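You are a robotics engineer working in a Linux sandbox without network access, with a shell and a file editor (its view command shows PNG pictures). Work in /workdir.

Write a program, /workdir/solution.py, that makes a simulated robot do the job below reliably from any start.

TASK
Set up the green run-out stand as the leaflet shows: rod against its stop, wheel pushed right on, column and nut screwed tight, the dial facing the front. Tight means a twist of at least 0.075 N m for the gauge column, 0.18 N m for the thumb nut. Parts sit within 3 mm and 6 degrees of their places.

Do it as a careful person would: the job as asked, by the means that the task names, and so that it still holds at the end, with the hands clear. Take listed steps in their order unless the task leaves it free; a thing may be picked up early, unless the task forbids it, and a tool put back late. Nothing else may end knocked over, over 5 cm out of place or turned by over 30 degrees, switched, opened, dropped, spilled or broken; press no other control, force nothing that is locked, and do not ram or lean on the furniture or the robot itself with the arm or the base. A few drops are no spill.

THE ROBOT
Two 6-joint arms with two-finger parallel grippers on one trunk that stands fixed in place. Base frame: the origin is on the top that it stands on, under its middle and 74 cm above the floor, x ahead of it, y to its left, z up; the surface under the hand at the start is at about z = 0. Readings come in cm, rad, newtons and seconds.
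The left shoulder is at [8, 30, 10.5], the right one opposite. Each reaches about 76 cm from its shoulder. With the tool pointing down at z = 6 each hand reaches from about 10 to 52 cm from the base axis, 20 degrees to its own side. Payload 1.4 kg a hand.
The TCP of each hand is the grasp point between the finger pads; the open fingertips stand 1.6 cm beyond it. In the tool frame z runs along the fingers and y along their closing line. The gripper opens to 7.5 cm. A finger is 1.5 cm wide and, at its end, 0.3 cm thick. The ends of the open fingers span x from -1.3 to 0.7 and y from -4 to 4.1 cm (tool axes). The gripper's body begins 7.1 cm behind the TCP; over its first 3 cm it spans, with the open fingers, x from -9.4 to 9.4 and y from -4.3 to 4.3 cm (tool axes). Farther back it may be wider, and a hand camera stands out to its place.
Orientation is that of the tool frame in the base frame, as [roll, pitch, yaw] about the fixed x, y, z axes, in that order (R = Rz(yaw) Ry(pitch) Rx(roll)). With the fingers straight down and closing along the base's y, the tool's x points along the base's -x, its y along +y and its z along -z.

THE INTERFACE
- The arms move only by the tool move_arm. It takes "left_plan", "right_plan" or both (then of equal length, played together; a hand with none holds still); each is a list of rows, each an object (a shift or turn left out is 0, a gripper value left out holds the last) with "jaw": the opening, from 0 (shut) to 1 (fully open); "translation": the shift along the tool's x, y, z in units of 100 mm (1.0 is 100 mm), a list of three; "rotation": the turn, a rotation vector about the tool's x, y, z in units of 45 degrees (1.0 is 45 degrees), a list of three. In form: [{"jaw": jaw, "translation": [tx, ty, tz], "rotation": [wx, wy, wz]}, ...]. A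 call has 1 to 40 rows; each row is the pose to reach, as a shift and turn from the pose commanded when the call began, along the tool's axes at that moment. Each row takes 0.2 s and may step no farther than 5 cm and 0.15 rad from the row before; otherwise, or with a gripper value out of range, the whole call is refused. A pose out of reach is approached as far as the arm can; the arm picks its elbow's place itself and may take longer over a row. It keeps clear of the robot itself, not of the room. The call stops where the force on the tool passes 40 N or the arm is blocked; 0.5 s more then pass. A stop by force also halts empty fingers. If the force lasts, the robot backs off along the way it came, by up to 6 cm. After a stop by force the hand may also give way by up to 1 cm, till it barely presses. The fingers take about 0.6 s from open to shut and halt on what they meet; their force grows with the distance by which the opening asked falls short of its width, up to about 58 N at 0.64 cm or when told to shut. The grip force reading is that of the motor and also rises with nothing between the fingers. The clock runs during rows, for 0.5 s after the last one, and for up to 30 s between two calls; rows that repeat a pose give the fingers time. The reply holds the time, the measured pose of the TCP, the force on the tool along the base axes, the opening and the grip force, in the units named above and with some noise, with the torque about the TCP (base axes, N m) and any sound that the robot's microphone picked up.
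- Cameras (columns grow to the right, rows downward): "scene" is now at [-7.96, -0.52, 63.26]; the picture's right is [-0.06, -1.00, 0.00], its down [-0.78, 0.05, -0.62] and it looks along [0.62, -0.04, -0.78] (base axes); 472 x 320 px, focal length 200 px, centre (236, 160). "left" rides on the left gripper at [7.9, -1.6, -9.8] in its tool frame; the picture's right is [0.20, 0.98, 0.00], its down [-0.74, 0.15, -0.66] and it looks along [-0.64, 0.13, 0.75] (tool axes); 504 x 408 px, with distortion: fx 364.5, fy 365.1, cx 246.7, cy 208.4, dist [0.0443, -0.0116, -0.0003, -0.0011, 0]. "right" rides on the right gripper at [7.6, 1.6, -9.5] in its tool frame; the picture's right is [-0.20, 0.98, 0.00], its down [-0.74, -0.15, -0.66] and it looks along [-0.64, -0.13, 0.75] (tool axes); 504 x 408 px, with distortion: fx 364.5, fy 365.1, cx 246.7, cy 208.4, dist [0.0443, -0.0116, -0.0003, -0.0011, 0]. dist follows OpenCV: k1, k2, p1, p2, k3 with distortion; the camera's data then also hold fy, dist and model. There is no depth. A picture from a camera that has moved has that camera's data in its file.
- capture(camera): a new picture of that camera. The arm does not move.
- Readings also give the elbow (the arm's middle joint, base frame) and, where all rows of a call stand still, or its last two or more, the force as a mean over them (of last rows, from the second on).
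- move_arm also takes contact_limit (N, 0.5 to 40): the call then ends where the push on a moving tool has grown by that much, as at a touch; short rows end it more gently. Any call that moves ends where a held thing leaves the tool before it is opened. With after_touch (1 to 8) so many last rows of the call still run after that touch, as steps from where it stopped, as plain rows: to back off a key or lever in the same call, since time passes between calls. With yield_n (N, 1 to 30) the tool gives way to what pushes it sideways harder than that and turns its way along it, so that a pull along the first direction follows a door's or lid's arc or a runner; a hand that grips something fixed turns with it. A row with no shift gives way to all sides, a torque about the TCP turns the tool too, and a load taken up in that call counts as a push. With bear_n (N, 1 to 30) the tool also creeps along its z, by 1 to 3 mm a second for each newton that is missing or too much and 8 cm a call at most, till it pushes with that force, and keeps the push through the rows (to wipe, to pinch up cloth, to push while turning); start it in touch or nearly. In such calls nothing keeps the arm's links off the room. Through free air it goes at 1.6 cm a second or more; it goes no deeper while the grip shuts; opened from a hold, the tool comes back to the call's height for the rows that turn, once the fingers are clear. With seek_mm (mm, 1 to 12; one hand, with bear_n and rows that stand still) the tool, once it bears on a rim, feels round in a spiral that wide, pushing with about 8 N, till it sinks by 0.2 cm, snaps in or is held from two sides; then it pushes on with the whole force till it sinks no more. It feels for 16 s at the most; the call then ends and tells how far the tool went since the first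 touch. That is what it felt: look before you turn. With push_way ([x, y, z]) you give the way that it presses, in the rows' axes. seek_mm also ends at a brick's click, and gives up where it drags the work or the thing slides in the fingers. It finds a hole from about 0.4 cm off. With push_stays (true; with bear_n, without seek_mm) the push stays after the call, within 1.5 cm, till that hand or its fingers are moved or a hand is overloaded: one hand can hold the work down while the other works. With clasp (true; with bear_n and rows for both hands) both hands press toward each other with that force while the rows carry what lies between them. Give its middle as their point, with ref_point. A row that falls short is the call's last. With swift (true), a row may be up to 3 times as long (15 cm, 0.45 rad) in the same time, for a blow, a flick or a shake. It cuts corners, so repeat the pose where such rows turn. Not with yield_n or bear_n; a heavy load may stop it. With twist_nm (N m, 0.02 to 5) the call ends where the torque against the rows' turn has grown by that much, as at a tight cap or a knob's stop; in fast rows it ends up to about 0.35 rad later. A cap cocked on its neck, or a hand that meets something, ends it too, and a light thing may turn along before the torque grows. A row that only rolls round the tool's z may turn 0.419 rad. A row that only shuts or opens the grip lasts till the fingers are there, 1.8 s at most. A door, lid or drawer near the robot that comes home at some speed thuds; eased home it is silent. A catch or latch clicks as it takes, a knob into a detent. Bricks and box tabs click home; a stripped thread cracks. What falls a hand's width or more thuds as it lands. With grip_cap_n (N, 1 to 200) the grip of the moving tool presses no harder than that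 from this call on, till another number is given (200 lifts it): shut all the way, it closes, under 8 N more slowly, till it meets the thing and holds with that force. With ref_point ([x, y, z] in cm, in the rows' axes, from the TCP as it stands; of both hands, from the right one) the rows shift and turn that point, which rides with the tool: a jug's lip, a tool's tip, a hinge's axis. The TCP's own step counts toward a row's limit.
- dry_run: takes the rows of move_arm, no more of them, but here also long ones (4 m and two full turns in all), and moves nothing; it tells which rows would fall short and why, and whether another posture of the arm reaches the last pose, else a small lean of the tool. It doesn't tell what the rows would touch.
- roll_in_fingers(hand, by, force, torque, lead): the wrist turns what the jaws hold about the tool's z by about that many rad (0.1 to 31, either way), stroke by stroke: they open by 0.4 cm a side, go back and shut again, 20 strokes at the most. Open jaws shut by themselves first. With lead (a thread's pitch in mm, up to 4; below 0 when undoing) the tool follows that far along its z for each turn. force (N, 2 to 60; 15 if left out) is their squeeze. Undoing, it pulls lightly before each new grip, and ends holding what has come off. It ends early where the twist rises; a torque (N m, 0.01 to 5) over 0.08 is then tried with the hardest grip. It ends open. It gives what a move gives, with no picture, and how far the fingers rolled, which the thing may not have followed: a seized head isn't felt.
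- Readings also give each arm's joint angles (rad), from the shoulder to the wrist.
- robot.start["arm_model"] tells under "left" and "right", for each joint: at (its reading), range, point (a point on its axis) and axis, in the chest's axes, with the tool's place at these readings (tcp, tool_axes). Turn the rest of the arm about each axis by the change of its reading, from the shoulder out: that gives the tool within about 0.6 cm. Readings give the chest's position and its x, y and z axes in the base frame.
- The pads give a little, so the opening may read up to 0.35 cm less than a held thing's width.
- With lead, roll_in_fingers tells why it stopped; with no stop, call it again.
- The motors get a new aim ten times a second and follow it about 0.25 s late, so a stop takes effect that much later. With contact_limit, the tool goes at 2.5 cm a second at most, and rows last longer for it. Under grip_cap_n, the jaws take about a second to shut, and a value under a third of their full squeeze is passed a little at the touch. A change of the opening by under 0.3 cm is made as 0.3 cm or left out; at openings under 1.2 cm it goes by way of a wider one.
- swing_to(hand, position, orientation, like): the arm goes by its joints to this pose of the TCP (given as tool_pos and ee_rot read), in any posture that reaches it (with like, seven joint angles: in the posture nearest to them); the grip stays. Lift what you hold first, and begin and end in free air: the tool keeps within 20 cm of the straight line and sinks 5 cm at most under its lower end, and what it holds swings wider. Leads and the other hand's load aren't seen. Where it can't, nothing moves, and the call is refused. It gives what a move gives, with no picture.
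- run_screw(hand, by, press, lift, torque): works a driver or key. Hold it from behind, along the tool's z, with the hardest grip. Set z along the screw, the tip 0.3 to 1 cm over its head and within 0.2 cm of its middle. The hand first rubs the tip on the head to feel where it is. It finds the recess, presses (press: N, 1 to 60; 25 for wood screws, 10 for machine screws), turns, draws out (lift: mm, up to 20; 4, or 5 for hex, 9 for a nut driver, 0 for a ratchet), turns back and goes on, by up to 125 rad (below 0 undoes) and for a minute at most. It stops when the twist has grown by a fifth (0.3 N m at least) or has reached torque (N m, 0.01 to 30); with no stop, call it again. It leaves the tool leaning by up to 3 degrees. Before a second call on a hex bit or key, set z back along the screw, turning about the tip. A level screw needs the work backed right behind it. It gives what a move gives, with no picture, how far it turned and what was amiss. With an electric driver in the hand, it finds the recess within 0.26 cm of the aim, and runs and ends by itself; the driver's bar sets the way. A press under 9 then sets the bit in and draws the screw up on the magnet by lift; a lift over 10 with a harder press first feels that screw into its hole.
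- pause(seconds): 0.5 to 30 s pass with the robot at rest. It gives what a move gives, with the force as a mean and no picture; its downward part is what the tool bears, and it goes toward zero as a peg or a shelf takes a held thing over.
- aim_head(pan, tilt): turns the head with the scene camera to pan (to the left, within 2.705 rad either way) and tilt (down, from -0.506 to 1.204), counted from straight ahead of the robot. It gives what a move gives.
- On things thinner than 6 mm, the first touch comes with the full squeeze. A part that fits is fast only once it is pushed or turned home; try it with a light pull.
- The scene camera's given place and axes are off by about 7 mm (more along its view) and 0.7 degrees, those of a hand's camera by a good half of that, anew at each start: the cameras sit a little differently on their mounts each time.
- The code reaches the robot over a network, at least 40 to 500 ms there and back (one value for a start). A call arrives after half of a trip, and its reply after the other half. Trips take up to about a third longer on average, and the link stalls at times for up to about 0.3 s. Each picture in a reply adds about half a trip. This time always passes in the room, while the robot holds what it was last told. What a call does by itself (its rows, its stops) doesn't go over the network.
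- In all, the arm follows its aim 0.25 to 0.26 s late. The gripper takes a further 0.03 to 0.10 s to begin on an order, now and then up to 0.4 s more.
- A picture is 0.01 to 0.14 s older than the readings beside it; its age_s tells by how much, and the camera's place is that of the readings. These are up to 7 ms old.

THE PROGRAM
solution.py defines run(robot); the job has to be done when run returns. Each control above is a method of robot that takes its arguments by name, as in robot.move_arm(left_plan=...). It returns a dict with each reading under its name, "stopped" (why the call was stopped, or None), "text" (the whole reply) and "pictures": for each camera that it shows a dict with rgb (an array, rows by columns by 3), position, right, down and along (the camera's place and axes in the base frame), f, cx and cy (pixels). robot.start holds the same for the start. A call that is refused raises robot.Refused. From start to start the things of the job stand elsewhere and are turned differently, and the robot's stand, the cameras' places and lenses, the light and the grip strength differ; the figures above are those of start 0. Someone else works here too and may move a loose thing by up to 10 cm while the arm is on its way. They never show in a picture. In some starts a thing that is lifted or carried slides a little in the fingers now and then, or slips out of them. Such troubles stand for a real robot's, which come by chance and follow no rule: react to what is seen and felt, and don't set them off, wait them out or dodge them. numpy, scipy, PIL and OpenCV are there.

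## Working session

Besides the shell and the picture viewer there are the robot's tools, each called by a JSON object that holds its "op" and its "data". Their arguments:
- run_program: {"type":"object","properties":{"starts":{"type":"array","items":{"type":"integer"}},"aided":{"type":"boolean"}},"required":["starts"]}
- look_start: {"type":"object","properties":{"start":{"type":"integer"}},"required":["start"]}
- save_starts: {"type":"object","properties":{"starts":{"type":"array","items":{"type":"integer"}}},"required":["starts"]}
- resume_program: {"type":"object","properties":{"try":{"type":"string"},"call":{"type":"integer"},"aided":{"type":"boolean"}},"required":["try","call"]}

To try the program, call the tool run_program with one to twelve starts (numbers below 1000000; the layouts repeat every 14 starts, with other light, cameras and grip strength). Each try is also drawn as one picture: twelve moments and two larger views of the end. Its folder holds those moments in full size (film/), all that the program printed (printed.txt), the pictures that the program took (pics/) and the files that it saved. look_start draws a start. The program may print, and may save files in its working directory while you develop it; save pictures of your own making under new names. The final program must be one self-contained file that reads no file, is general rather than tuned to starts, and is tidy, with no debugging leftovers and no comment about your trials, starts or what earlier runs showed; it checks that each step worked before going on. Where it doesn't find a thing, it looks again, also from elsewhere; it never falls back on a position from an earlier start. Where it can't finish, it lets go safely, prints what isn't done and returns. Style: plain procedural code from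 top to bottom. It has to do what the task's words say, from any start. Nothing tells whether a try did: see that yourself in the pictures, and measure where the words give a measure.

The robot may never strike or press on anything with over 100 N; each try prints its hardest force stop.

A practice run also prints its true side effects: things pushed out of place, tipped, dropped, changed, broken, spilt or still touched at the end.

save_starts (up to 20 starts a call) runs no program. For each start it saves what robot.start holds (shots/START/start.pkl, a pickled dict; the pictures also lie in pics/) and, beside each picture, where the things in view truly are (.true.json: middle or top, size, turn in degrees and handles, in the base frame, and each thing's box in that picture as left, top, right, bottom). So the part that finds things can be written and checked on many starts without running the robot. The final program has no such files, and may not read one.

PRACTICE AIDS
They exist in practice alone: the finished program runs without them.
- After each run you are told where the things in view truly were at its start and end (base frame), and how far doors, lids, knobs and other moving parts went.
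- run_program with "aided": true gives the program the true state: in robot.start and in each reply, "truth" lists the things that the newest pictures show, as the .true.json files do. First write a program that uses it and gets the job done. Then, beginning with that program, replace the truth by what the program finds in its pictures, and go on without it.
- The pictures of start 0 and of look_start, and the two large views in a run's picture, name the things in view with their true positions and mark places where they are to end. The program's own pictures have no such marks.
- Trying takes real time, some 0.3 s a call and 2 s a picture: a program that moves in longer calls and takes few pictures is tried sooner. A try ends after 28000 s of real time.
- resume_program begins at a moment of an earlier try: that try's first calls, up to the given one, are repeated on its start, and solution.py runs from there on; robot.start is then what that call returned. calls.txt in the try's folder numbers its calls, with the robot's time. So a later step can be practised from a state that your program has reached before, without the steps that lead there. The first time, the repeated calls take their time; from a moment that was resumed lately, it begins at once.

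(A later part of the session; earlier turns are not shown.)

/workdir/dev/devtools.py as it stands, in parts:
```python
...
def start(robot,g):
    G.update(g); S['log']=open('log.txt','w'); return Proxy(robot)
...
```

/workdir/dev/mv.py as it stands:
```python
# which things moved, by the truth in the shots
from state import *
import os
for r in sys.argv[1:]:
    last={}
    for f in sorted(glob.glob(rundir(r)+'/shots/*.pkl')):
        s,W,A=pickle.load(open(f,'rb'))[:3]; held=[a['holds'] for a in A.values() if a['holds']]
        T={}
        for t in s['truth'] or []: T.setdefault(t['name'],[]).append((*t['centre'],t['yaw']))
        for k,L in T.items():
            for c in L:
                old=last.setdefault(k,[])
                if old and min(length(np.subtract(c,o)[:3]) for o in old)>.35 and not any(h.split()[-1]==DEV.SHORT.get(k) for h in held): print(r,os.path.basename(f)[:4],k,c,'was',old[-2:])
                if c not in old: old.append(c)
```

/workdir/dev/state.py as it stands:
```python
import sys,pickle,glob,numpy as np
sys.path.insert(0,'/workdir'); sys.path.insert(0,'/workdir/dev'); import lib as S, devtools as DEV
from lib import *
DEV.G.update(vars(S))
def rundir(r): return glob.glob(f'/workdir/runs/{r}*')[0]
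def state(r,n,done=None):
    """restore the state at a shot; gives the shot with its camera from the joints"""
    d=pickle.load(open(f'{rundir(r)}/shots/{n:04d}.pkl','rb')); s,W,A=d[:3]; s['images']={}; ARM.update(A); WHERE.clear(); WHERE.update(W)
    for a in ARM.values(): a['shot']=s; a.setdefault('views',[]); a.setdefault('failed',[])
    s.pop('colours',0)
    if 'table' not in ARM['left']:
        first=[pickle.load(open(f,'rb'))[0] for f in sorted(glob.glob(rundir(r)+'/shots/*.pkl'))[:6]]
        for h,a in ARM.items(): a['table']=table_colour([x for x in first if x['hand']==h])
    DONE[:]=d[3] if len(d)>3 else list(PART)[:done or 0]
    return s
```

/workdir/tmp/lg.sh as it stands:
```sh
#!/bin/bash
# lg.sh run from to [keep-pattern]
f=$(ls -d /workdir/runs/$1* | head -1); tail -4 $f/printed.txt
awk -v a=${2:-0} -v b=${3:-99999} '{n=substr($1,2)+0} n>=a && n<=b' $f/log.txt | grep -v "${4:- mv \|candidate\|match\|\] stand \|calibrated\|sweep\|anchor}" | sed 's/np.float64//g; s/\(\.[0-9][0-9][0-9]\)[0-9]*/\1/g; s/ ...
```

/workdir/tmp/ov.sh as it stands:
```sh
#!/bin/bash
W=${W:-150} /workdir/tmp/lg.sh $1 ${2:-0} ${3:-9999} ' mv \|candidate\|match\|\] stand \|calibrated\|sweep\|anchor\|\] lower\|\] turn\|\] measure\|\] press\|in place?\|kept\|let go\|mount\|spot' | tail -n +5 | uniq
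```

```bash
cd /workdir && W=170 tmp/lg.sh 039_start26 345 430 | cut -c1-130; W=170 tmp/lg.sh 039_start26 1536 1600 | cut -c1-130 | head -40
```

```text
Trying again: the arm has slipped out of the fingers.
Trying again: the left arm finds no free way.
Trying again: the left arm finds no free way.
The stand is set up.
[345 825s] gripped column 1.09 1.2
[346 827s] turn 6.643 1.457 twist 0.046 -0.004 0.006 0.01 astray 0.056 0.287 1.09 [-27.0, [2.5, 12.7]]
[347 829s] turn 7.073 1.027 twist 0.034 -0.012 0.005 0.01 astray 0.097 0.278 1.09 [-51.0, [2.5, 12.7]]
[348 830s] turn 7.49 0.61 twist 0.069 0.02 0.005 0.1 astray 0.079 0.27 1.09 [-75.0, [2.4, 12.7]]
[349 832s] turn 7.895 0.205 twist 0.039 -0.007 0.003 0.05 astray 0.097 0.262 1.09 [-98.0, [2.4, 12.6]]
[350 833s] turn 8.287 -0.187 twist 0.037 -0.007 0.003 0.05 astray 0.088 0.254 1.09 [-121.0, [2.4, 12.6]]
[351 834s] turn 8.668 -0.568 twist 0.031 -0.011 -0.0 0.1 astray 0.096 0.246 1.09 [-143.0, [2.4, 12.6]]
[352 835s] turn 9.037 -0.937 twist 0.022 -0.019 -0.0 0.07 astray 0.095 0.239 1.09 [-164.0, [2.4, 12.6]]
[353 836s] turn 9.396 -1.296 twist 0.005 -0.035 0.001 0.0 astray 0.13 0.232 1.09 [176.0, [2.4, 12.6]]
[354 838s] turn 9.744 -1.644 twist 0.032 -0.007 0.003 0.04 astray 0.142 0.225 1.09 [156.0, [2.4, 12.6]]
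[355 839s] turn 10.081 -1.981 twist 0.055 0.016 0.004 0.09 astray 0.205 0.218 1.09 [137.0, [2.4, 12.6]]
[356 840s] turn 10.25 -2.15 twist 0.052 0.011 0.005 0.05 astray 0.142 0.215 1.09 [127.0, [2.4, 12.6]]
[361 852s] gripped column 1.09 1.2
[362 854s] turn 10.572 1.578 twist 0.086 0.044 0.01 0.06 astray 0.065 0.208 1.09 [110.0, [2.4, 12.6]]
[363 855s] turn 10.885 1.265 twist 0.098 0.054 0.013 0.04 astray 0.089 0.202 1.09 [92.0, [2.4, 12.6]]
[364 856s] turn 11.188 0.962 twist 0.108 0.062 0.013 0.07 astray 0.095 0.196 1.09 [74.0, [2.4, 12.6]]
[365 857s] turn 11.488 0.662 twist 0.092 0.043 0.012 0.03 astray 0.056 0.19 1.09 [57.0, [2.4, 12.6]]
[366 859s] turn 11.788 0.362 twist 0.105 0.053 0.009 0.13 astray 0.122 0.184 1.09 [39.0, [2.4, 12.6]]
[367 860s] turn 12.088 0.062 twist 0.086 0.034 0.008 0.1 astray 0.103 0.178 1.09 [22.0, [2.4, 12.6]]
[368 861s] turn 12.388 -0.238 twist 0.092 0.039 0.009 0.09 astray 0.069 0.172 1.09 [5.0, [2.4, 12.6]]
[369 862s] turn 12.688 -0.538 twist 0.065 0.012 0.005 0.1 astray 0.068 0.166 1.09 [-13.0, [2.3, 12.5]]
[370 864s] turn 12.988 -0.838 twist 0.105 0.051 0.011 0.1 astray 0.056 0.16 1.09 [-30.0, [2.3, 12.5]]
[371 865s] turn 13.288 -1.138 twist 0.036 -0.018 0.001 0.08 astray 0.155 0.154 1.09 [-48.0, [2.3, 12.5]]
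[372 866s] turn 13.588 -1.438 twist 0.124 0.07 0.014 0.1 astray 0.205 0.148 1.09 [-65.0, [2.3, 12.5]]
[373 867s] turn 13.888 -1.738 twist 0.118 0.064 0.013 0.09 astray 0.109 0.142 1.09 [-83.0, [2.3, 12.5]]
[374 869s] turn 14.188 -2.038 twist 0.066 0.011 0.005 0.09 astray 0.22 0.136 1.09 [-100.0, [2.3, 12.5]]
[375 870s] turn 14.3 -2.15 twist 0.089 0.033 0.009 0.08 astray 0.224 0.134 1.09 [-107.0, [2.3, 12.5]]
[380 882s] gripped column 1.09 1.2
[381 884s] turn 14.6 1.6 twist 0.051 -0.004 0.006 0.04 astray 0.071 0.128 1.09 [-124.0, [2.3, 12.5]]
[382 885s] turn 14.9 1.3 twist 0.055 -0.0 0.008 0.0 astray 0.086 0.122 1.09 [-141.0, [2.3, 12.5]]
[383 886s] turn 15.2 1.0 twist 0.069 0.013 0.007 0.06 astray 0.108 0.116 1.09 [-158.0, [2.3, 12.5]]
[384 887s] turn 15.5 0.7 twist 0.048 -0.007 0.004 0.07 astray 0.12 0.11 1.09 [-175.0, [2.3, 12.5]]
[385 889s] turn 15.8 0.4 twist 0.071 0.016 0.007 0.08 astray 0.109 0.104 1.09 [168.0, [2.3, 12.5]]
[386 890s] turn 16.1 0.1 twist 0.078 0.022 0.009 0.05 astray 0.095 0.098 1.09 [151.0, [2.3, 12.5]]
[387 891s] turn 16.4 -0.2 twist 0.076 0.019 0.009 0.05 astray 0.084 0.092 1.09 [134.0, [2.3, 12.5]]
[388 892s] turn 16.7 -0.5 twist 0.077 0.021 0.009 0.06 astray 0.072 0.087 1.09 [117.0, [2.3, 12.5]]
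[389 894s] turn 17.0 -0.8 twist 0.072 0.015 0.011 0.0 astray 0.074 0.081 1.09 [100.0, [2.3, 12.5]]
[390 895s] turn 17.3 -1.1 twist 0.037 -0.02 0.005 0.02 astray 0.156 0.075 1.09 [82.0, [2.3, 12.5]]
[391 896s] turn 17.6 -1.4 twist 0.048 -0.009 0.005 0.04 astray 0.212 0.069 1.09 [65.0, [2.2, 12.5]]
[392 897s] turn 17.9 -1.7 twist 0.077 0.02 0.007 0.09 astray 0.212 0.063 1.09 [48.0, [2.2, 12.4]]
[393 898s] turn 18.2 -2.0 twist 0.078 0.021 0.009 0.05 astray 0.166 0.057 1.09 [31.0, [2.2, 12.4]]
[394 900s] turn 18.35 -2.15 twist 0.083 0.022 0.011 0.02 astray 0.173 0.054 1.09 [22.0, [2.2, 12.4]]
[400 913s] gripped column 1.09 1.2
[401 914s] turn 18.65 1.6 twist 0.112 0.047 0.01 0.13 astray 0.026 0.048 1.09 [6.0, [2.2, 12.4]]
[402 915s] turn 18.95 1.3 twist 0.177 0.111 0.018 0.18 astray 0.063 0.042 1.09 [-4.0, [2.2, 12.4]]
[403 917s] turn 19.25 1.0 twist 0.159 0.093 0.019 0.1 astray 0.116 0.036 1.09 [-8.0, [2.2, 12.4]]
[404 918s] turn 19.55 0.7 twist 0.224 0.157 0.024 0.2 astray 0.278 0.03 1.09 [-8.0, [2.2, 12.4]]
[405 919s] turn 19.7 0.55 twist 0.143 0.076 0.014 0.14 astray 0.344 0.027 1.09 [-8.0, [2.2, 12.4]]
[406 920s] turn 20.0 0.25 twist 0.206 0.138 0.022 0.18 astray 0.339 0.021 1.09 [-8.0, [2.2, 12.4]]
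[407 922s] turn 20.15 0.1 twist 0.171 0.102 0.018 0.15 astray 0.319 0.018 1.09 [-8.0, [2.2, 12.4]]
[408 923s] turn 20.45 -0.2 twist 0.187 0.118 0.021 0.14 astray 0.312 0.012 1.09 [-8.0, [2.2, 12.4]]
[409 924s] turn 20.6 -0.35 twist 0.174 0.105 0.017 0.19 astray 0.299 0.009 1.09 [-8.0, [2.2, 12.4]]
[410 925s] turn 20.9 -0.65 twist 0.121 0.051 0.012 0.13 astray 0.259 0.003 1.09 [-8.0, [2.2, 12.4]]
[411 926s] turn 21.2 -0.95 twist 0.154 0.084 0.015 0.16 astray 0.19 0 1.09 [-8.0, [2.2, 12.4]]
[412 928s] turn 21.5 -1.25 twist 0.23 0.159 0.021 0.28 astray 0.202 0 1.09 [-8.0, [2.2, 12.4]]
[413 929s] turn 21.65 -1.4 twist 0.103 0.031 0.009 0.13 astray 0.219 0 1.09 [-8.0, [2.2, 12.4]]
[414 930s] turn 21.95 -1.7 twist 0.197 0.123 0.021 0.17 astray 0.205 0 1.09 [-8.0, [2.2, 12.4]]
[415 932s] turn 22.1 -1.85 twist 0.179 0.103 0.017 0.19 astray 0.227 0 1.09 [-8.0, [2.2, 12.4]]
[416 933s] turn 22.4 -2.15 twist 0.123 0.047 0.012 0.13 astray 0.269 0 1.09 [-8.0, [2.2, 12.4]]
[421 945s] gripped column 1.09 1.2
[422 947s] turn 22.7 1.6 twist 0.193 0.117 0.02 0.19 astray 0.102 0 1.09 [-8.0, [2.2, 12.4]]
[423 948s] turn 23.0 1.3 twist 0.174 0.097 0.022 0.08 astray 0.133 0 1.09 [-8.0, [2.2, 12.4]]
[424 949s] turn 23.3 1.0 twist 0.217 0.139 0.024 0.16 astray 0.269 0 1.09 [-8.0, [2.2, 12.4]]
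[425 950s] turn 23.45 0.85 twist 0.143 0.065 0.015 0.13 astray 0.195 0 1.09 [-8.0, [2.2, 12.4]]
[426 952s] turn 23.75 0.55 twist 0.172 0.094 0.019 0.14 astray 0.208 0 1.09 [-8.0, [2.2, 12.4]]
[427 953s] turn 24.05 0.25 twist 0.197 0.119 0.021 0.18 astray 0.18 0 1.09 [-8.0, [2.2, 12.4]]
[428 954s] turn 24.2 0.1 twist 0.121 0.042 0.012 0.12 astray 0.242 0 1.09 [-8.0, [2.2, 12.4]]
[429 955s] turn 24.5 -0.2 twist 0.154 0.075 0.015 0.16 astray 0.172 0 1.09 [-8.0, [2.2, 12.4]]
[430 956s] turn 24.8 -0.5 twist 0.239 0.159 0.025 0.21 astray 0.105 0 1.09 [-8.0, [2.2, 12.4]]
Trying again: the arm has slipped out of the fingers.
Trying again: the left arm finds no free way.
Trying again: the left arm finds no free way.
The stand is set up.
[1536 2745s] stroke 1.95 -2.0
[1537 2747s] turn 0.3 -0.3 twist 0.228 0.148 0.025 0.19 astray 0.124 0.04 1.09 [-8.0, [2.2, 12.4]]
[1538 2748s] turn 0.45 -0.45 twist 0.259 0.179 0.03 0.17 astray 0.136 0.037 1.09 [-8.0, [2.2, 12.4]]
[1545 2762s] look column 0.65 [ 7.001 -0.015 2.235 -0. -0.002 -0.53 ] ((0.217), (0.009))
[1545 2762s] in place? column 0.038 0.002
[1545 2762s] kept column
[1549 2770s] look sleeve 0.879 [ -0.938 -21.585 -0.019 -0.004 -0.01 -0.024] ((0.062), (0.018))
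[1549 2770s] in place? sleeve 23.417 0.011
[1549 2770s] plan sleeve False [] 1.433 left [ -1.2 -21.504 3.703 0.398 2.767 -0.07 ] False
[1551 2778s] stand-off sleeve 0.829 0.037 0.011 [ -0.958 -21.538 -0.019 0. 0. -0.033]
[1555 2784s] gripped sleeve 2.5 2.56
[1560 2795s] measure sleeve 0.692 [-0.019 0.001 -0.061 0.002 -0.011 -0.001]
[1560 2795s] measure sleeve 0.692 [-0.015 -0.001 -0.066 0. -0.012 -0.003]
[1560 2795s] measure sleeve 0.694 [-0.042 0.007 -0.034 0.004 -0.006 0.001]
[1560 2795s] measure sleeve 0.677 [ 0.05 -0.024 -0.09 -0.004 -0.039 0.007]
[1560 2795s] measure sleeve 0.55 [-0.76 0.026 0.263 0.005 0.289 -0.007]
[1560 2795s] measure sleeve 0.553 [-0.706 0.009 0.218 0.001 0.283 -0.01 ]
[1560 2795s] held sleeve [ 6.956 -0.005 19.194 0.005 3.13 -0.015]
[1562 2798s] lower 8.621 8.586 [-0.039 -0.008 8.586] [-0.002 0.007 0.002]
[1563 2799s] lower 8.271 8.205 [0.024 0.013 8.205] [-0.002 0.007 0.003]
[1564 2800s] lower 7.921 7.731 [-0.044 -0.035 7.731] [0.004 0. 0.002]
[1565 2802s] lower 7.571 7.452 [-0.016 0.036 7.452] [ 0.004 -0.002 0.004]
[1566 2803s] lower 7.221 7.05 [0.011 0.017 7.05 ] [0.004 0. 0.004]
[1567 2804s] lower 6.746 6.56 [0.006 0.058 6.56 ] [0.004 0. 0.004]
[1568 2805s] lower 6.026 5.899 [0.002 0.041 5.899] [0.003 0. 0.003]
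[1569 2806s] lower 5.026 4.889 [-0.019 0.012 4.889] [0.003 0. 0.003]
[1570 2808s] lower 4.026 3.858 [0.01 0.075 3.858] [0.003 0. 0.003]
[1571 2809s] lower 3.026 2.939 [-0.017 0.058 2.939] [ 0.002 -0.003 0.003]
[1572 2810s] lower 2.026 2.02 [-0.022 -0.01 2.02 ] [ 0.001 -0.005 0.003]
[1573 2811s] lower 1.026 1.13 [-0.037 0.012 1.13 ] [ 0.001 -0.007 0.003]
[1574 2813s] lower 0.026 0.191 [-0.062 0.034 0.191] [ 0.001 -0.009 0.003]
[1575 2814s] lower -0.974 0.047 [-0.063 -0.004 0.047] [-0. -0.021 0.002]
[1575 2814s] inserted sleeve 0 0.047
[1583 2834s] look sleeve 0.819 [ 6.974 -0.002 9.367 0.111 3.124 0.019] ((0.131), (0.015))
[1583 2834s] in place? sleeve 0.043 0.02
[1583 2834s] kept sleeve
```

```bash
cd /workdir && cat > dev/tw.py <<'E'
import sys,re,glob,numpy as np
np.set_printoptions(precision=2,suppress=True,linewidth=220)
for d in sorted(glob.glob('/workdir/runs/03[2-9]_*')+glob.glob('/workdir/runs/0[4-9]*')):
    try: L=open(d+'/log.txt').read().split('\n')
    except: continue
    cur=None; gf=0; out=[]
    for l in L:
        m=re.search(r' w [\d.]+ ([\d.]+)',l)
        if m and float(m.group(1))>20: gf=float(m.group(1))
        m=re.search(r'inserted (\w+)',l)
        if m: name=m.group(1)
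        if '] stroke' in l: cur=dict(name=name,rows=[],gf=gf); out.append(cur)
        m=re.search(r'\] turn (\S+) (\S+) twist (\S+) (\S+) (\S+) (\S+) astray (\S+) (\S+) (\S+) \[([^,]+),',l)
        if m and cur: cur['rows'].append([float(x) if x!='None' else 0 for x in m.groups()])
    for c in out:
        R=np.array(c['rows'])
        if len(R)<2: continue
        dy=abs((np.diff(R[:,9])+180)%360-180); dt=np.degrees(np.diff(R[:,0])); st=np.r_[False,dy<0.6*dt]
        n=len(R)-np.argmax(~st[::-1]) if (~st).any() else 0
        free=R[:max(n-1,1),2]
        print(d[14:],c['name'],'gf',c['gf'],'turned',round(R[n-1,0],1),'base %.3f sd %.3f max4 %.3f'%(np.median(free),free.std(),np.convolve(free,np.ones(4)/4,'valid').max()),'stuck',R[max(n-1,0):n+7,2],'astray',R[-1,6])
E
python dev/tw.py
```

```text
032_start1 column gf 58.0 turned 19.0 base 0.042 sd 0.029 max4 0.062 stuck [0.19 0.26] astray 0.129
032_start3 column gf 56.0 turned 19.0 base 0.073 sd 0.029 max4 0.110 stuck [0.34 0.22] astray 0.226
032_start3 nut gf 55.8 turned 38.2 base 0.081 sd 0.041 max4 0.162 stuck [0.46 0.53] astray 0.143
033_start15 column gf 57.6 turned 19.0 base 0.053 sd 0.026 max4 0.083 stuck [0.29 0.17 0.26 0.17 0.19 0.2 ] astray 0.101
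033_start16 column gf 52.8 turned 18.8 base 0.076 sd 0.035 max4 0.125 stuck [0.17 0.17 0.27 0.2 ] astray 0.169
033_start16 nut gf 52.5 turned 38.0 base 0.060 sd 0.035 max4 0.104 stuck [0.3  0.43] astray 0.076
033_start18 column gf 52.9 turned 19.1 base 0.075 sd 0.028 max4 0.112 stuck [0.28 0.21] astray 0.154
033_start18 nut gf 53.0 turned 38.1 base 0.090 sd 0.023 max4 0.116 stuck [0.28 0.45 0.41] astray 0.246
033_start19 column gf 59.8 turned 18.9 base 0.055 sd 0.025 max4 0.087 stuck [0.2  0.25] astray 0.149
033_start19 nut gf 59.9 turned 38.2 base 0.065 sd 0.035 max4 0.103 stuck [0.45 0.65] astray 0.066
033_start20 column gf 55.8 turned 18.9 base 0.079 sd 0.026 max4 0.110 stuck [0.21 0.32] astray 0.042
033_start20 nut gf 56.1 turned 38.1 base 0.054 sd 0.050 max4 0.108 stuck [0.49 0.56] astray 0.159
034_start17 column gf 55.9 turned 18.9 base 0.078 sd 0.025 max4 0.114 stuck [0.19 0.25 0.31] astray 0.283
034_start17 nut gf 56.0 turned 37.9 base 0.054 sd 0.035 max4 0.099 stuck [0.24 0.42 0.45] astray 0.358
034_start21 column gf 56.4 turned 19.0 base 0.089 sd 0.030 max4 0.126 stuck [0.19 0.21 0.22] astray 0.083
034_start21 nut gf 55.9 turned 38.1 base 0.075 sd 0.036 max4 0.131 stuck [0.4  0.45] astray 0.092
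034_start22 column gf 59.1 turned 19.0 base 0.082 sd 0.034 max4 0.131 stuck [0.29] astray 0.247
034_start22 nut gf 59.3 turned 38.0 base 0.072 sd 0.030 max4 0.125 stuck [0.28 0.5  0.57] astray 0.338
034_start23 column gf 60.1 turned 18.9 base 0.086 sd 0.027 max4 0.118 stuck [0.18 0.23 0.26] astray 0.191
034_start23 nut gf 59.7 turned 38.2 base 0.065 sd 0.047 max4 0.137 stuck [0.48] astray 0.023
039_start24 column gf 50.1 turned 18.9 base 0.079 sd 0.027 max4 0.124 stuck [0.18 0.3  0.23] astray 0.071
039_start24 nut gf 49.6 turned 38.1 base 0.039 sd 0.043 max4 0.112 stuck [0.5  0.48] astray 0.134
039_start25 column gf 58.3 turned 19.1 base 0.093 sd 0.034 max4 0.156 stuck [0.28] astray 0.124
039_start25 nut gf 58.2 turned 38.2 base 0.048 sd 0.043 max4 0.093 stuck [0.46 0.31] astray 0.348
039_start26 column gf 53.7 turned 18.6 base 0.057 sd 0.027 max4 0.101 stuck [0.11 0.18 0.16 0.22 0.14 0.21 0.17 0.19] astray 0.234
039_start26 column gf 53.9 turned 0.3 base 0.166 sd 0.000 max4 0.042 stuck [0.17 0.1  0.17 0.2  0.15 0.12 0.16 0.22] astray 0.203
039_start26 column gf 53.5 turned 0.3 base 0.127 sd 0.000 max4 0.032 stuck [0.13 0.12 0.24 0.1  0.19 0.22 0.17 0.17] astray 0.22
039_start26 column gf 53.8 turned 0.3 base 0.222 sd 0.000 max4 0.056 stuck [0.22 0.16 0.23 0.19 0.12 0.15 0.21 0.23] astray 0.382
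039_start26 column gf 54.1 turned 0.3 base 0.228 sd 0.000 max4 0.057 stuck [0.23 0.26] astray 0.136
039_start26 nut gf 54.2 turned 38.0 base 0.087 sd 0.021 max4 0.116 stuck [0.26 0.47 0.49] astray 0.158
039_start27 column gf 52.7 turned 19.0 base 0.072 sd 0.028 max4 0.116 stuck [0.17 0.23 0.15 0.21 0.22] astray 0.151
039_start27 nut gf 52.9 turned 38.1 base 0.058 sd 0.032 max4 0.107 stuck [0.4  0.32] astray 0.295
039_start28 column gf 57.9 turned 18.8 base 0.089 sd 0.027 max4 0.115 stuck [0.18 0.32 0.34] astray 0.086
039_start28 nut gf 57.7 turned 38.0 base 0.077 sd 0.034 max4 0.133 stuck [0.28 0.53 0.67] astray 0.332
```

```bash
cd /workdir && W=190 tmp/ov.sh 039_start26 1583 1800 | head -60; python dev/mv.py 039_start26 | tail -14
```

```text
[1583 2834s] look sleeve 0.819 [ 6.974 -0.002 9.367 0.111 3.124 0.019] ((0.131), (0.015))
[1587 2846s] look arm 0.864 [-15.01 -10.593 -0.147 0.005 -0.001 -1.08 ] ((0.126), (0.003))
[1587 2846s] plan arm False [] 9.03 right [-15.274 -10.105 1.922 -2.513 1.506 0.443] [ 0.92 -46.897 0. 0. 0. -1.229]
[1590 2858s] stand-off arm 0.761 0.159 0.005 [-15.133 -10.491 -0.145 -0. -0. -1.083]
[1594 2864s] gripped arm 2.15 2.2
[1597 2869s] trouble the arm has slipped out of the fingers
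[1605 2892s] look arm 0.041 [-17.359 -8.062 -0.524 -0.011 0.001 3.133] ((1.604), (3.133))
[1605 2892s] search arm 14 0.849 [-10.531 -8.089 -0.055 -0.001 0.002 -1.087]
[1609 2904s] look arm 0.854 [-10.514 -8.074 -0.045 0.002 -0. -1.084] ((0.021), (0.004))
[1609 2904s] plan arm False [] 8.036 left [-10.877 -7.39 1.98 -1.542 -2.56 -0.135] [ -1.712 -28.447 0. 0. 0. 0.846]
[1611 2912s] stand-off arm 0.74 0.036 0.002 [-10.525 -8.11 -0.044 -0. -0. -1.086]
[1615 2918s] gripped arm 2.15 2.2
[1618 2927s] held arm [ -1.969 -28.226 3.245 -2.852 -1.275 -0.027]
[1633 2954s] look arm 0.87 [ -1.784 -28.442 1.316 2.865 1.28 0.008] ((0.256), (0.011))
[1633 2954s] plan arm False [] 3.868 left [ -2.606 -29.354 1.892 -1.214 2.716 0.1 ] False
[1636 2964s] stand-off arm 0.728 0.522 0.005 [ -2.233 -28.71 1.316 2.861 1.287 0.008]
[1639 2969s] gripped arm 2.15 2.2
[1645 2984s] held arm [ 7.24 -0.119 15.123 3.14 -0.009 -0.012]
[1658 3000s] inserted arm 0 -0.008
[1666 3018s] look arm 0.753 [ 7.021 0.018 10.794 3.137 0.008 -0.002] ((0.079), (0.011))
[1670 3026s] look nut 0.81 [ 8.7 -22.444 -0.005 0.006 0.009 -0.019] ((0.062), (0.003))
[1670 3026s] plan nut False [] 2.102 left [ 8.496 -22.322 2.174 0.797 2.864 -0.07 ] False
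[1672 3032s] stand-off nut 0.672 0.07 0.011 [ 8.741 -22.389 -0.005 -0. -0. -0.024]
[1678 3040s] gripped nut 2.65 2.8
[1683 3051s] held nut [ 6.873 -0.108 14.127 -0.006 0.039 0.002]
[1691 3061s] inserted nut 0 0.769
[1692 3065s] stroke 1.7 -1.95
[1700 3083s] gripped nut 2.69 2.8
[1709 3104s] gripped nut 2.65 2.8
[1718 3126s] gripped nut 2.69 2.8
[1728 3148s] gripped nut 2.65 2.8
[1738 3170s] gripped nut 2.69 2.8
[1749 3193s] gripped nut 2.69 2.8
[1762 3220s] gripped nut 2.69 2.8
[1777 3246s] gripped nut 2.69 2.8
[1794 3273s] gripped nut 2.69 2.8
039_start26 0043 dowelled vee block (14.8, 57.6, 2.3, -127.0) was [(27.6, 53.7, 2.3, 59.0)]
039_start26 0120 dowelled vee block (30.0, 33.5, 4.5, 90.0) was [(14.8, 57.6, 2.3, -127.0), (29.8, 33.7, 7.3, 90.0)]
039_start26 0156 dowelled vee block (30.0, 19.5, 4.5, 90.0) was [(30.0, 33.5, 4.5, 90.0), (30.0, 19.8, 6.9, 90.0)]
039_start26 0191 end stop (30.0, 39.9, 4.9, 20.0) was [(42.5, -5.3, 3.7, -98.0), (30.2, 40.0, 7.7, 20.0)]
039_start26 0229 test rod (30.0, 27.1, 5.9, -90.0) was [(42.1, 58.5, 3.2, -89.0), (30.1, 27.3, 8.8, -90.0)]
039_start26 0266 turning wheel (30.0, 16.8, 5.8, 90.0) was [(35.5, 54.4, 4.2, -89.0), (29.8, 12.6, 6.0, 90.0)]
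039_start26 0298 gauge column (24.2, -4.7, 5.1, -58.0) was [(20.4, -0.8, 0.9, -162.0), (24.4, -4.8, 7.4, -57.0)]
039_start26 0614 gauge column (37.0, 26.5, 7.3, -8.0) was [(24.2, -4.7, 5.1, -58.0), (36.6, 26.5, 10.0, -7.0)]
039_start26 1581 height sleeve (37.0, 26.5, 6.9, -70.0) was [(29.1, 4.9, 2.5, -88.0), (37.0, 26.5, 16.7, -71.0)]
039_start26 1603 gauge arm (14.4, 16.7, 2.6, -152.0) was [(14.5, 16.8, 0.7, -152.0)]
039_start26 1631 gauge arm (27.5, -2.7, 0.7, 138.0) was [(14.4, 16.7, 2.6, -152.0), (27.3, -2.5, 2.4, 138.0)]
039_start26 1664 gauge arm (36.0, 26.5, 10.1, 90.0) was [(27.5, -2.7, 0.7, 138.0), (36.3, 26.4, 14.4, 90.0)]
039_start26 1834 thumb nut (37.0, 26.5, 11.6, -65.0) was [(38.7, 4.1, 0.8, -75.0), (37.0, 26.4, 14.9, -43.0)]
039_start26 1877 dial gauge (30.1, 26.6, 12.0, 121.0) was [(11.6, -3.3, 1.0, -67.0), (30.1, 26.3, 17.5, 119.0)]
```

```bash
cd /workdir && for r in 039_start24 039_start25 039_start27; do echo $r; W=190 tmp/ov.sh $r | grep -B4 -A9 "trouble" | cut -c1-170; done
```

```text
039_start24
[452 1029s] look column 0.549 [ 7.011 -0.034 2.249 -0.002 0.004 1.525] ((0.120), (0.007))
[457 1042s] look sleeve 0.895 [-22.276 -18.636 -0.058 0.003 0.003 -0.046] ((0.082), (0.012))
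[457 1042s] plan sleeve False [] 2.437 right [-22.44 -18.91 2.509 1.356 -2.479 0.239] False
[457 1042s] no route right [ 1.457 -0.027 2.182 1.29 1.432 0.362]
[457 1042s] trouble the right arm finds no free way
[461 1057s] look sleeve 0.88 [-22.236 -18.604 0. -0.004 -0.012 -0.044] ((0.076), (0.015))
[461 1057s] plan sleeve False [] 2.777 left [-21.859 -18.223 4.1 2.422 0.942 -1.13 ] False
[464 1070s] stand-off sleeve 0.72 0.231 0.012 [-22.408 -18.775 -0. 0. 0. 0.002]
[472 1080s] gripped sleeve 2.5 2.56
[478 1100s] held sleeve [ 6.724 -0.073 19.323 -0.011 -3.14 0.013]
[487 1111s] inserted sleeve 0 5.894
[500 1136s] look sleeve 0.736 [ 7.041 -0.047 9.376 -0.012 3.139 -0.009] ((0.161), (0.005))
[505 1152s] look arm 0.847 [ 9.996 -22.509 -0.002 -0.002 0.002 -0. ] ((0.036), (0.003))
[505 1152s] plan arm False [] 3.696 right [ 8.553 -22.507 1.922 0. 2.793 -0. ] False
--
[547 1233s] look nut 0.783 [ -9.556 -13.882 -0.039 0.003 0.007 -0.043] ((0.087), (0.011))
[547 1233s] plan nut False [] 2.931 right [ -9.177 -14.122 2.114 -2.882 0.839 0.508] False
[549 1237s] stand-off nut 0.707 0.075 0.007 [ -9.586 -13.817 -0.039 -0. 0. -0.03 ]
[555 1246s] gripped nut 2.71 2.8
[557 1249s] trouble the nut has slipped out of the fingers
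[564 1264s] look nut 0.138 [ -7.442 -14.006 -0.156 0.016 -0.019 -0.032] ((1.400), (0.024))
[564 1264s] search nut 14 0.787 [ -6.587 -17.138 1.655 -3.133 0.06 0.014]
[568 1274s] look nut 0.746 [ -6.594 -17.043 1.545 -3.131 -0.013 -0.018] ((0.147), (0.020))
[568 1274s] plan nut False [] 19.657 right [ -7.335 -16.836 1.699 0.31 2.427 -0.113] [ 0.552 -44.584 1.39 1.482 -0.615 -0.615]
[570 1291s] stand-off nut 0.679 0.128 0.016 [ -6.5 -17.13 1.545 -3.142 -0.009 0. ]
[574 1297s] gripped nut 2.69 2.8
[577 1307s] held nut [ 0.253 -44.886 3.983 0.762 -1.855 0.511]
[591 1327s] look nut 0.466 [ 2.553 -42.973 1.147 1.5 -0.509 -0.479] ((2.602), (0.153))
[591 1327s] search nut 14 0.817 [ 1.926 -43.766 -0.17 -0.014 0. -0.038]
039_start25
[155 428s] look stop 0.739 [ 5.679 -30.386 0.939 0.006 -0.003 0.008] ((0.079), (0.012))
[155 428s] plan stop False [] 2.549 right [ 5.308 -30.05 5.431 0.938 2.289 -0.341] False
[157 440s] stand-off stop 0.601 0.251 0.006 [ 5.812 -30.609 0.939 -0. 0. 0.072]
[163 449s] gripped stop 1.48 1.58
[164 451s] trouble the stop has slipped out of the fingers
[171 466s] look stop 0.038 [ 6.613 -30.618 0.154 0.008 -0.002 -0.098] ((1.071), (0.007))
[171 466s] search stop 14 0.561 [ 9.976 -29.776 1.774 1.576 0.068 0.071]
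[175 475s] look stop 0.556 [ 10.025 -29.697 1.561 1.572 0.07 0.056] ((0.217), (0.009))
[175 475s] plan stop False [] 9.138 right [ 10.362 -33.883 2.853 -2.131 -2.309 0. ] [ 8.382 -49.997 0.79 1.513 -0.498 -0.498]
[177 488s] stand-off stop 0.562 0.146 0.009 [ 10.077 -29.824 1.553 1.57 0.069 0.069]
[180 494s] gripped stop 1.48 1.58
[184 502s] held stop [ 8.316 -50.027 3.177 1.664 0.844 -1.65 ]
[200 527s] look stop 0.601 [ 8.504 -49.978 0.457 1.661 0.833 -1.661] ((0.078), (0.007))
[200 527s] plan stop False [] 9.803 right [ 6.461 -52.727 1.741 -2.73 -1.375 -0.239] [-14.687 -37.125 0.79 1.57 0.057 0.057]
--
[853 1874s] look dial 0.517 [ -4.97 -50.282 1.217 -0.885 1.428 0.918] ((0.291), (0.076))
[853 1874s] plan dial False [] 2.979 right [ -4.812 -49.927 1.873 1.458 -2.244 0.391] False
[855 1882s] stand-off dial 0.434 0.222 0.053 [ -4.942 -50.065 1.2 -0.904 1.375 0.904]
[860 1889s] gripped dial 5.18 5.25
[861 1891s] trouble the dial has slipped out of the fingers
[868 1904s] look dial 0.56 [ -5.128 -50.036 1.239 -0.876 1.337 0.886] ((1.711), (3.096))
[868 1904s] plan dial False [] 3.54 right [ -4.958 -49.88 1.927 1.017 -2.62 0.179] False
[870 1911s] stand-off dial 0.381 0.099 0.045 [ -5.218 -50.004 1.2 -0.885 1.383 0.885]
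[877 1921s] gripped dial 5.22 5.25
[883 1942s] held dial [ 0.188 -0.254 19.446 -0.049 0.005 0.006]
[899 1964s] inserted dial 0 -0.068
[902 1970s] no route right [ 0. -0.35 1.45 1.3 1.571 0. ]
[907 1987s] look dial 0.541 [-0.052 0.067 14.021 -0.002 0.01 0.002] ((0.110), (0.035))
039_start27
[407 880s] look sleeve 0.893 [ -0.199 -39.139 -0.17 0.003 -0.004 0.029] ((0.169), (0.014))
[407 880s] plan sleeve False [] 1.674 right [ -0.353 -39.3 3.663 -1.049 2.43 0.281] False
[409 887s] stand-off sleeve 0.823 0.059 0.005 [ -0.151 -39.138 -0.17 -0. -0. 0.075]
[413 893s] gripped sleeve 2.48 2.56
[415 896s] trouble the sleeve has slipped out of the fingers
[422 908s] look sleeve 0.084 [ 1.606 -38.279 -0.265 0.02 -0.035 0.266] ((0.667), (0.039))
[422 908s] search sleeve 14 0.84 [ 3.138 -40.762 1.087 1.312 1.037 1.038]
[426 914s] look sleeve 0.811 [ 3.039 -40.892 1.451 1.306 1.024 1.031] ((0.431), (0.015))
[426 914s] plan sleeve False [] 3.034 right [ 4.799 -41.327 1.943 0.296 2.428 -0.108] False
[428 918s] stand-off sleeve 0.823 0.323 0.009 [ 2.836 -40.643 1.472 1.313 1.03 1.03 ]
[434 926s] gripped sleeve 2.48 2.56
[440 940s] held sleeve [ 7.011 -0.057 18.69 1.897 2.481 0.001]
[459 963s] inserted sleeve 0 -0.07
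[467 982s] look sleeve 0.834 [ 7.087 -0.007 9.324 -1.868 -2.512 -0.001] ((0.168), (0.002))
[471 996s] look arm 0.807 [-19.708 -8.837 -0.122 -0.005 -0.005 0.809] ((0.310), (0.016))
[471 996s] plan arm False [] 3.868 right [-20.709 -9.881 1.922 -1.108 2.587 0.195] False
[471 996s] no route right [ 1.586 -0.605 2.464 0.954 1.758 0.762]
[471 996s] trouble the right arm finds no free way
[471 996s] no route right [ 0.609 -0.521 2.232 1.416 1.093 0.421]
[475 1008s] look arm 0.841 [-19.867 -8.933 -0.046 -0. 0.003 0.81 ] ((0.197), (0.009))
[475 1008s] plan arm False [] 5.363 right [-20.861 -9.978 1.922 -1.109 2.587 0.195] False
[477 1012s] stand-off arm 0.745 0.053 0.004 [-19.913 -8.914 -0.043 -0. 0. 0.807]
[482 1019s] gripped arm 2.14 2.2
[487 1031s] held arm [ 7.033 -0.132 15.309 -3.123 0.001 -0.202]
[500 1048s] inserted arm 0 -0.058
[508 1065s] look arm 0.77 [ 7.012 -0.037 10.755 -3.131 -0.002 0.003] ((0.191), (0.015))
[512 1075s] look nut 0.792 [ 4.126 -21.376 -0.016 -0.001 0.006 0.025] ((0.070), (0.009))
```

```bash
cd /workdir && python tmp/sh.py 039_start26 2.2 4 -c arm,85 1585 1587 1590 1607 1609 1631 1664 1666
```

```text
[1585, 1587, 1590, 1607, 1609, 1631, 1664, 1666]
```

View /workdir/tmp/a.png

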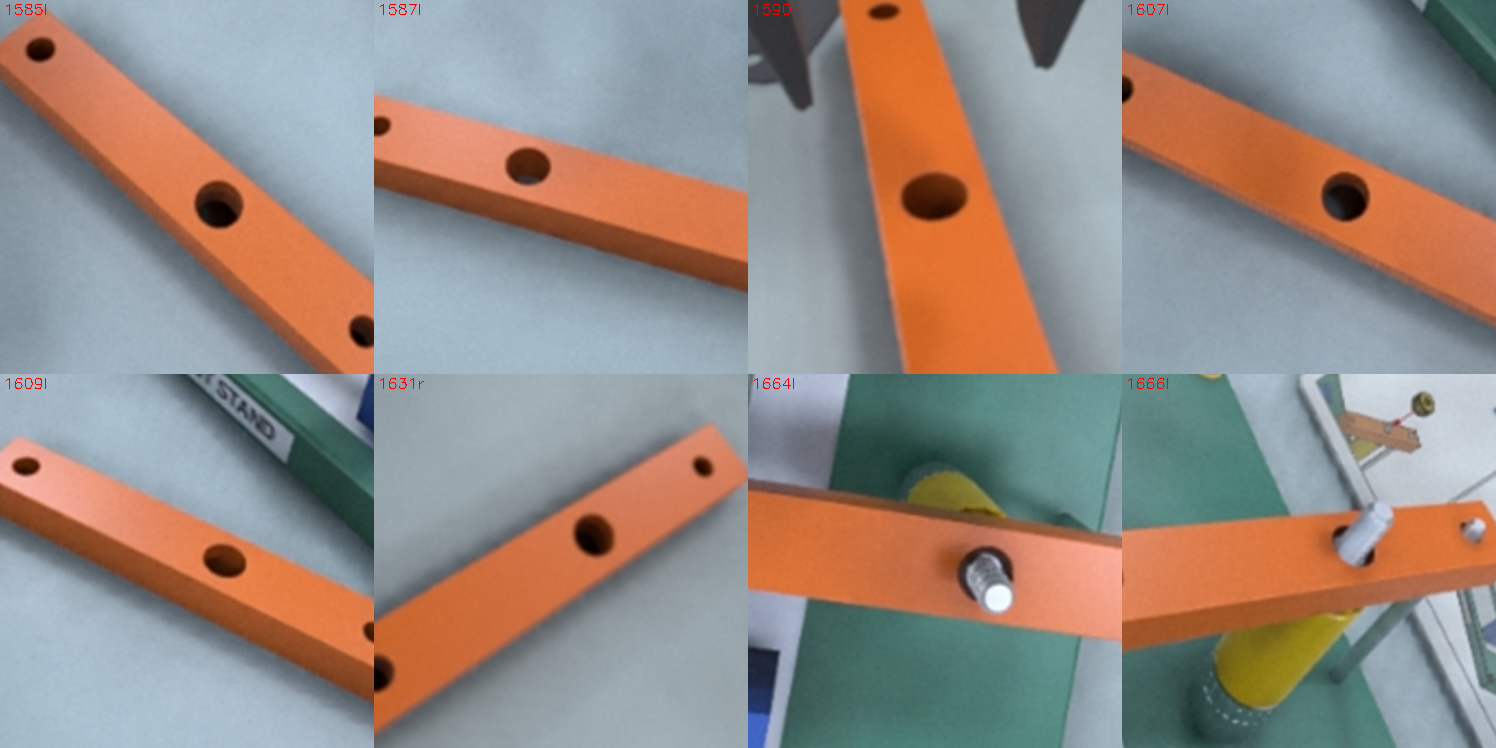

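```bash
cd /workdir && cat > solution.py <<'E'
import numpy as np
from scipy.spatial.transform import Rotation
def run(robot):
    R = Rotation.from_euler("xyz", robot.start["left_ee_rot"]).as_matrix()
    def go(d, jaw, n=6):
        return robot.move_arm(left_plan=[{"jaw": jaw, "translation": (R.T @ np.array(d) * (k + 1) / n / 10).tolist()} for k in range(n)])
    def show(tag):
        r = robot.capture(camera="right")
        print(tag, [(t["centre"], t["yaw"]) for t in r["truth"] if t["name"] in ("end stop", "test rod")])
    go([0, -0.4, 0], 0.35); show("opened")
    go([0, 0, 3], 0.35); show("lifted")
    for k in range(3):
        r = go([0, 2, 0], 0.35); show(r["left_tool_pos"])
E
```

```text
(no output)
```

{"op": "resume_program", "data": {"try": "039_start37", "call": 220, "aided": true}}

```text
start 37: the program ran to its end; ended at 647 s after 10 calls; force stops 0; side effects: none; picture: runs/042_start37/film.png
truly, at the start (base frame, cm): dowelled vee block middle [47.2, -1.1, 2.3], turned -164.0 degrees; dowelled vee block middle [22.4, 39.3, 2.3], turned -158.0 degrees; end stop middle [30.8, -35.8, 3.6], turned 89.0 degrees; test rod middle [49.6, 31.2, 3.2], turned -98.0 degrees; turning wheel middle [42.4, 28.2, 4.2], turned -98.0 degrees; height sleeve middle [46.7, -35.4, 2.5], turned 180.0 degrees; gauge arm middle [18.6, -2.8, 0.7], turned -165.0 degrees; dial gauge middle [12.7, -24.8, 2.0], turned 106.0 degrees; gauge column middle [18.9, -20.8, 5.1], turned -73.0 degrees; thumb nut middle [17.0, -14.0, 0.8], turned -65.0 degrees; gauge board middle [36.7, -36.0, 2.8], turned -94.0 degrees; cradle board middle [46.2, 31.7, 1.6], turned -98.0 degrees; leaflet middle [62.7, -4.2, 13.3], turned -90.0 degrees
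truly, at the end (base frame, cm): dowelled vee block middle [30.0, -10.5, 4.5], turned -91.0 degrees; dowelled vee block middle [30.0, 3.5, 4.5], turned 90.0 degrees; end stop middle [30.0, 9.8, 4.9], turned 96.0 degrees; test rod middle [30.0, -3.1, 5.9], turned -90.0 degrees; turning wheel middle [42.4, 28.2, 4.2], turned -98.0 degrees; height sleeve middle [46.7, -35.4, 2.5], turned 180.0 degrees; gauge arm middle [18.6, -2.8, 0.7], turned -165.0 degrees; gauge column middle [18.9, -20.8, 5.1], turned -73.0 degrees; leaflet middle [62.7, -4.2, 13.3], turned -90.0 degrees; cradle board middle [46.1, 31.7, 1.6], turned -98.0 degrees; gauge board middle [36.8, -36.0, 2.8], turned -94.0 degrees
opened [([30.0, 9.8, 4.9], 96.0), ([30.0, -3.1, 5.9], -90.0)]
lifted [([30.0, 9.8, 4.9], 96.0), ([30.0, -3.1, 5.9], -90.0)]
[28.87, -1.34, 9.86] [([30.0, 9.8, 4.9], 96.0), ([30.0, -3.1, 5.9], -90.0)]
[28.98, 0.58, 9.92] [([30.0, 9.8, 4.9], 96.0), ([30.0, -3.1, 5.9], -90.0)]
[29.0, 2.67, 9.99] [([30.0, 9.8, 4.9], 96.0), ([30.0, -3.1, 5.9], -90.0)]
```

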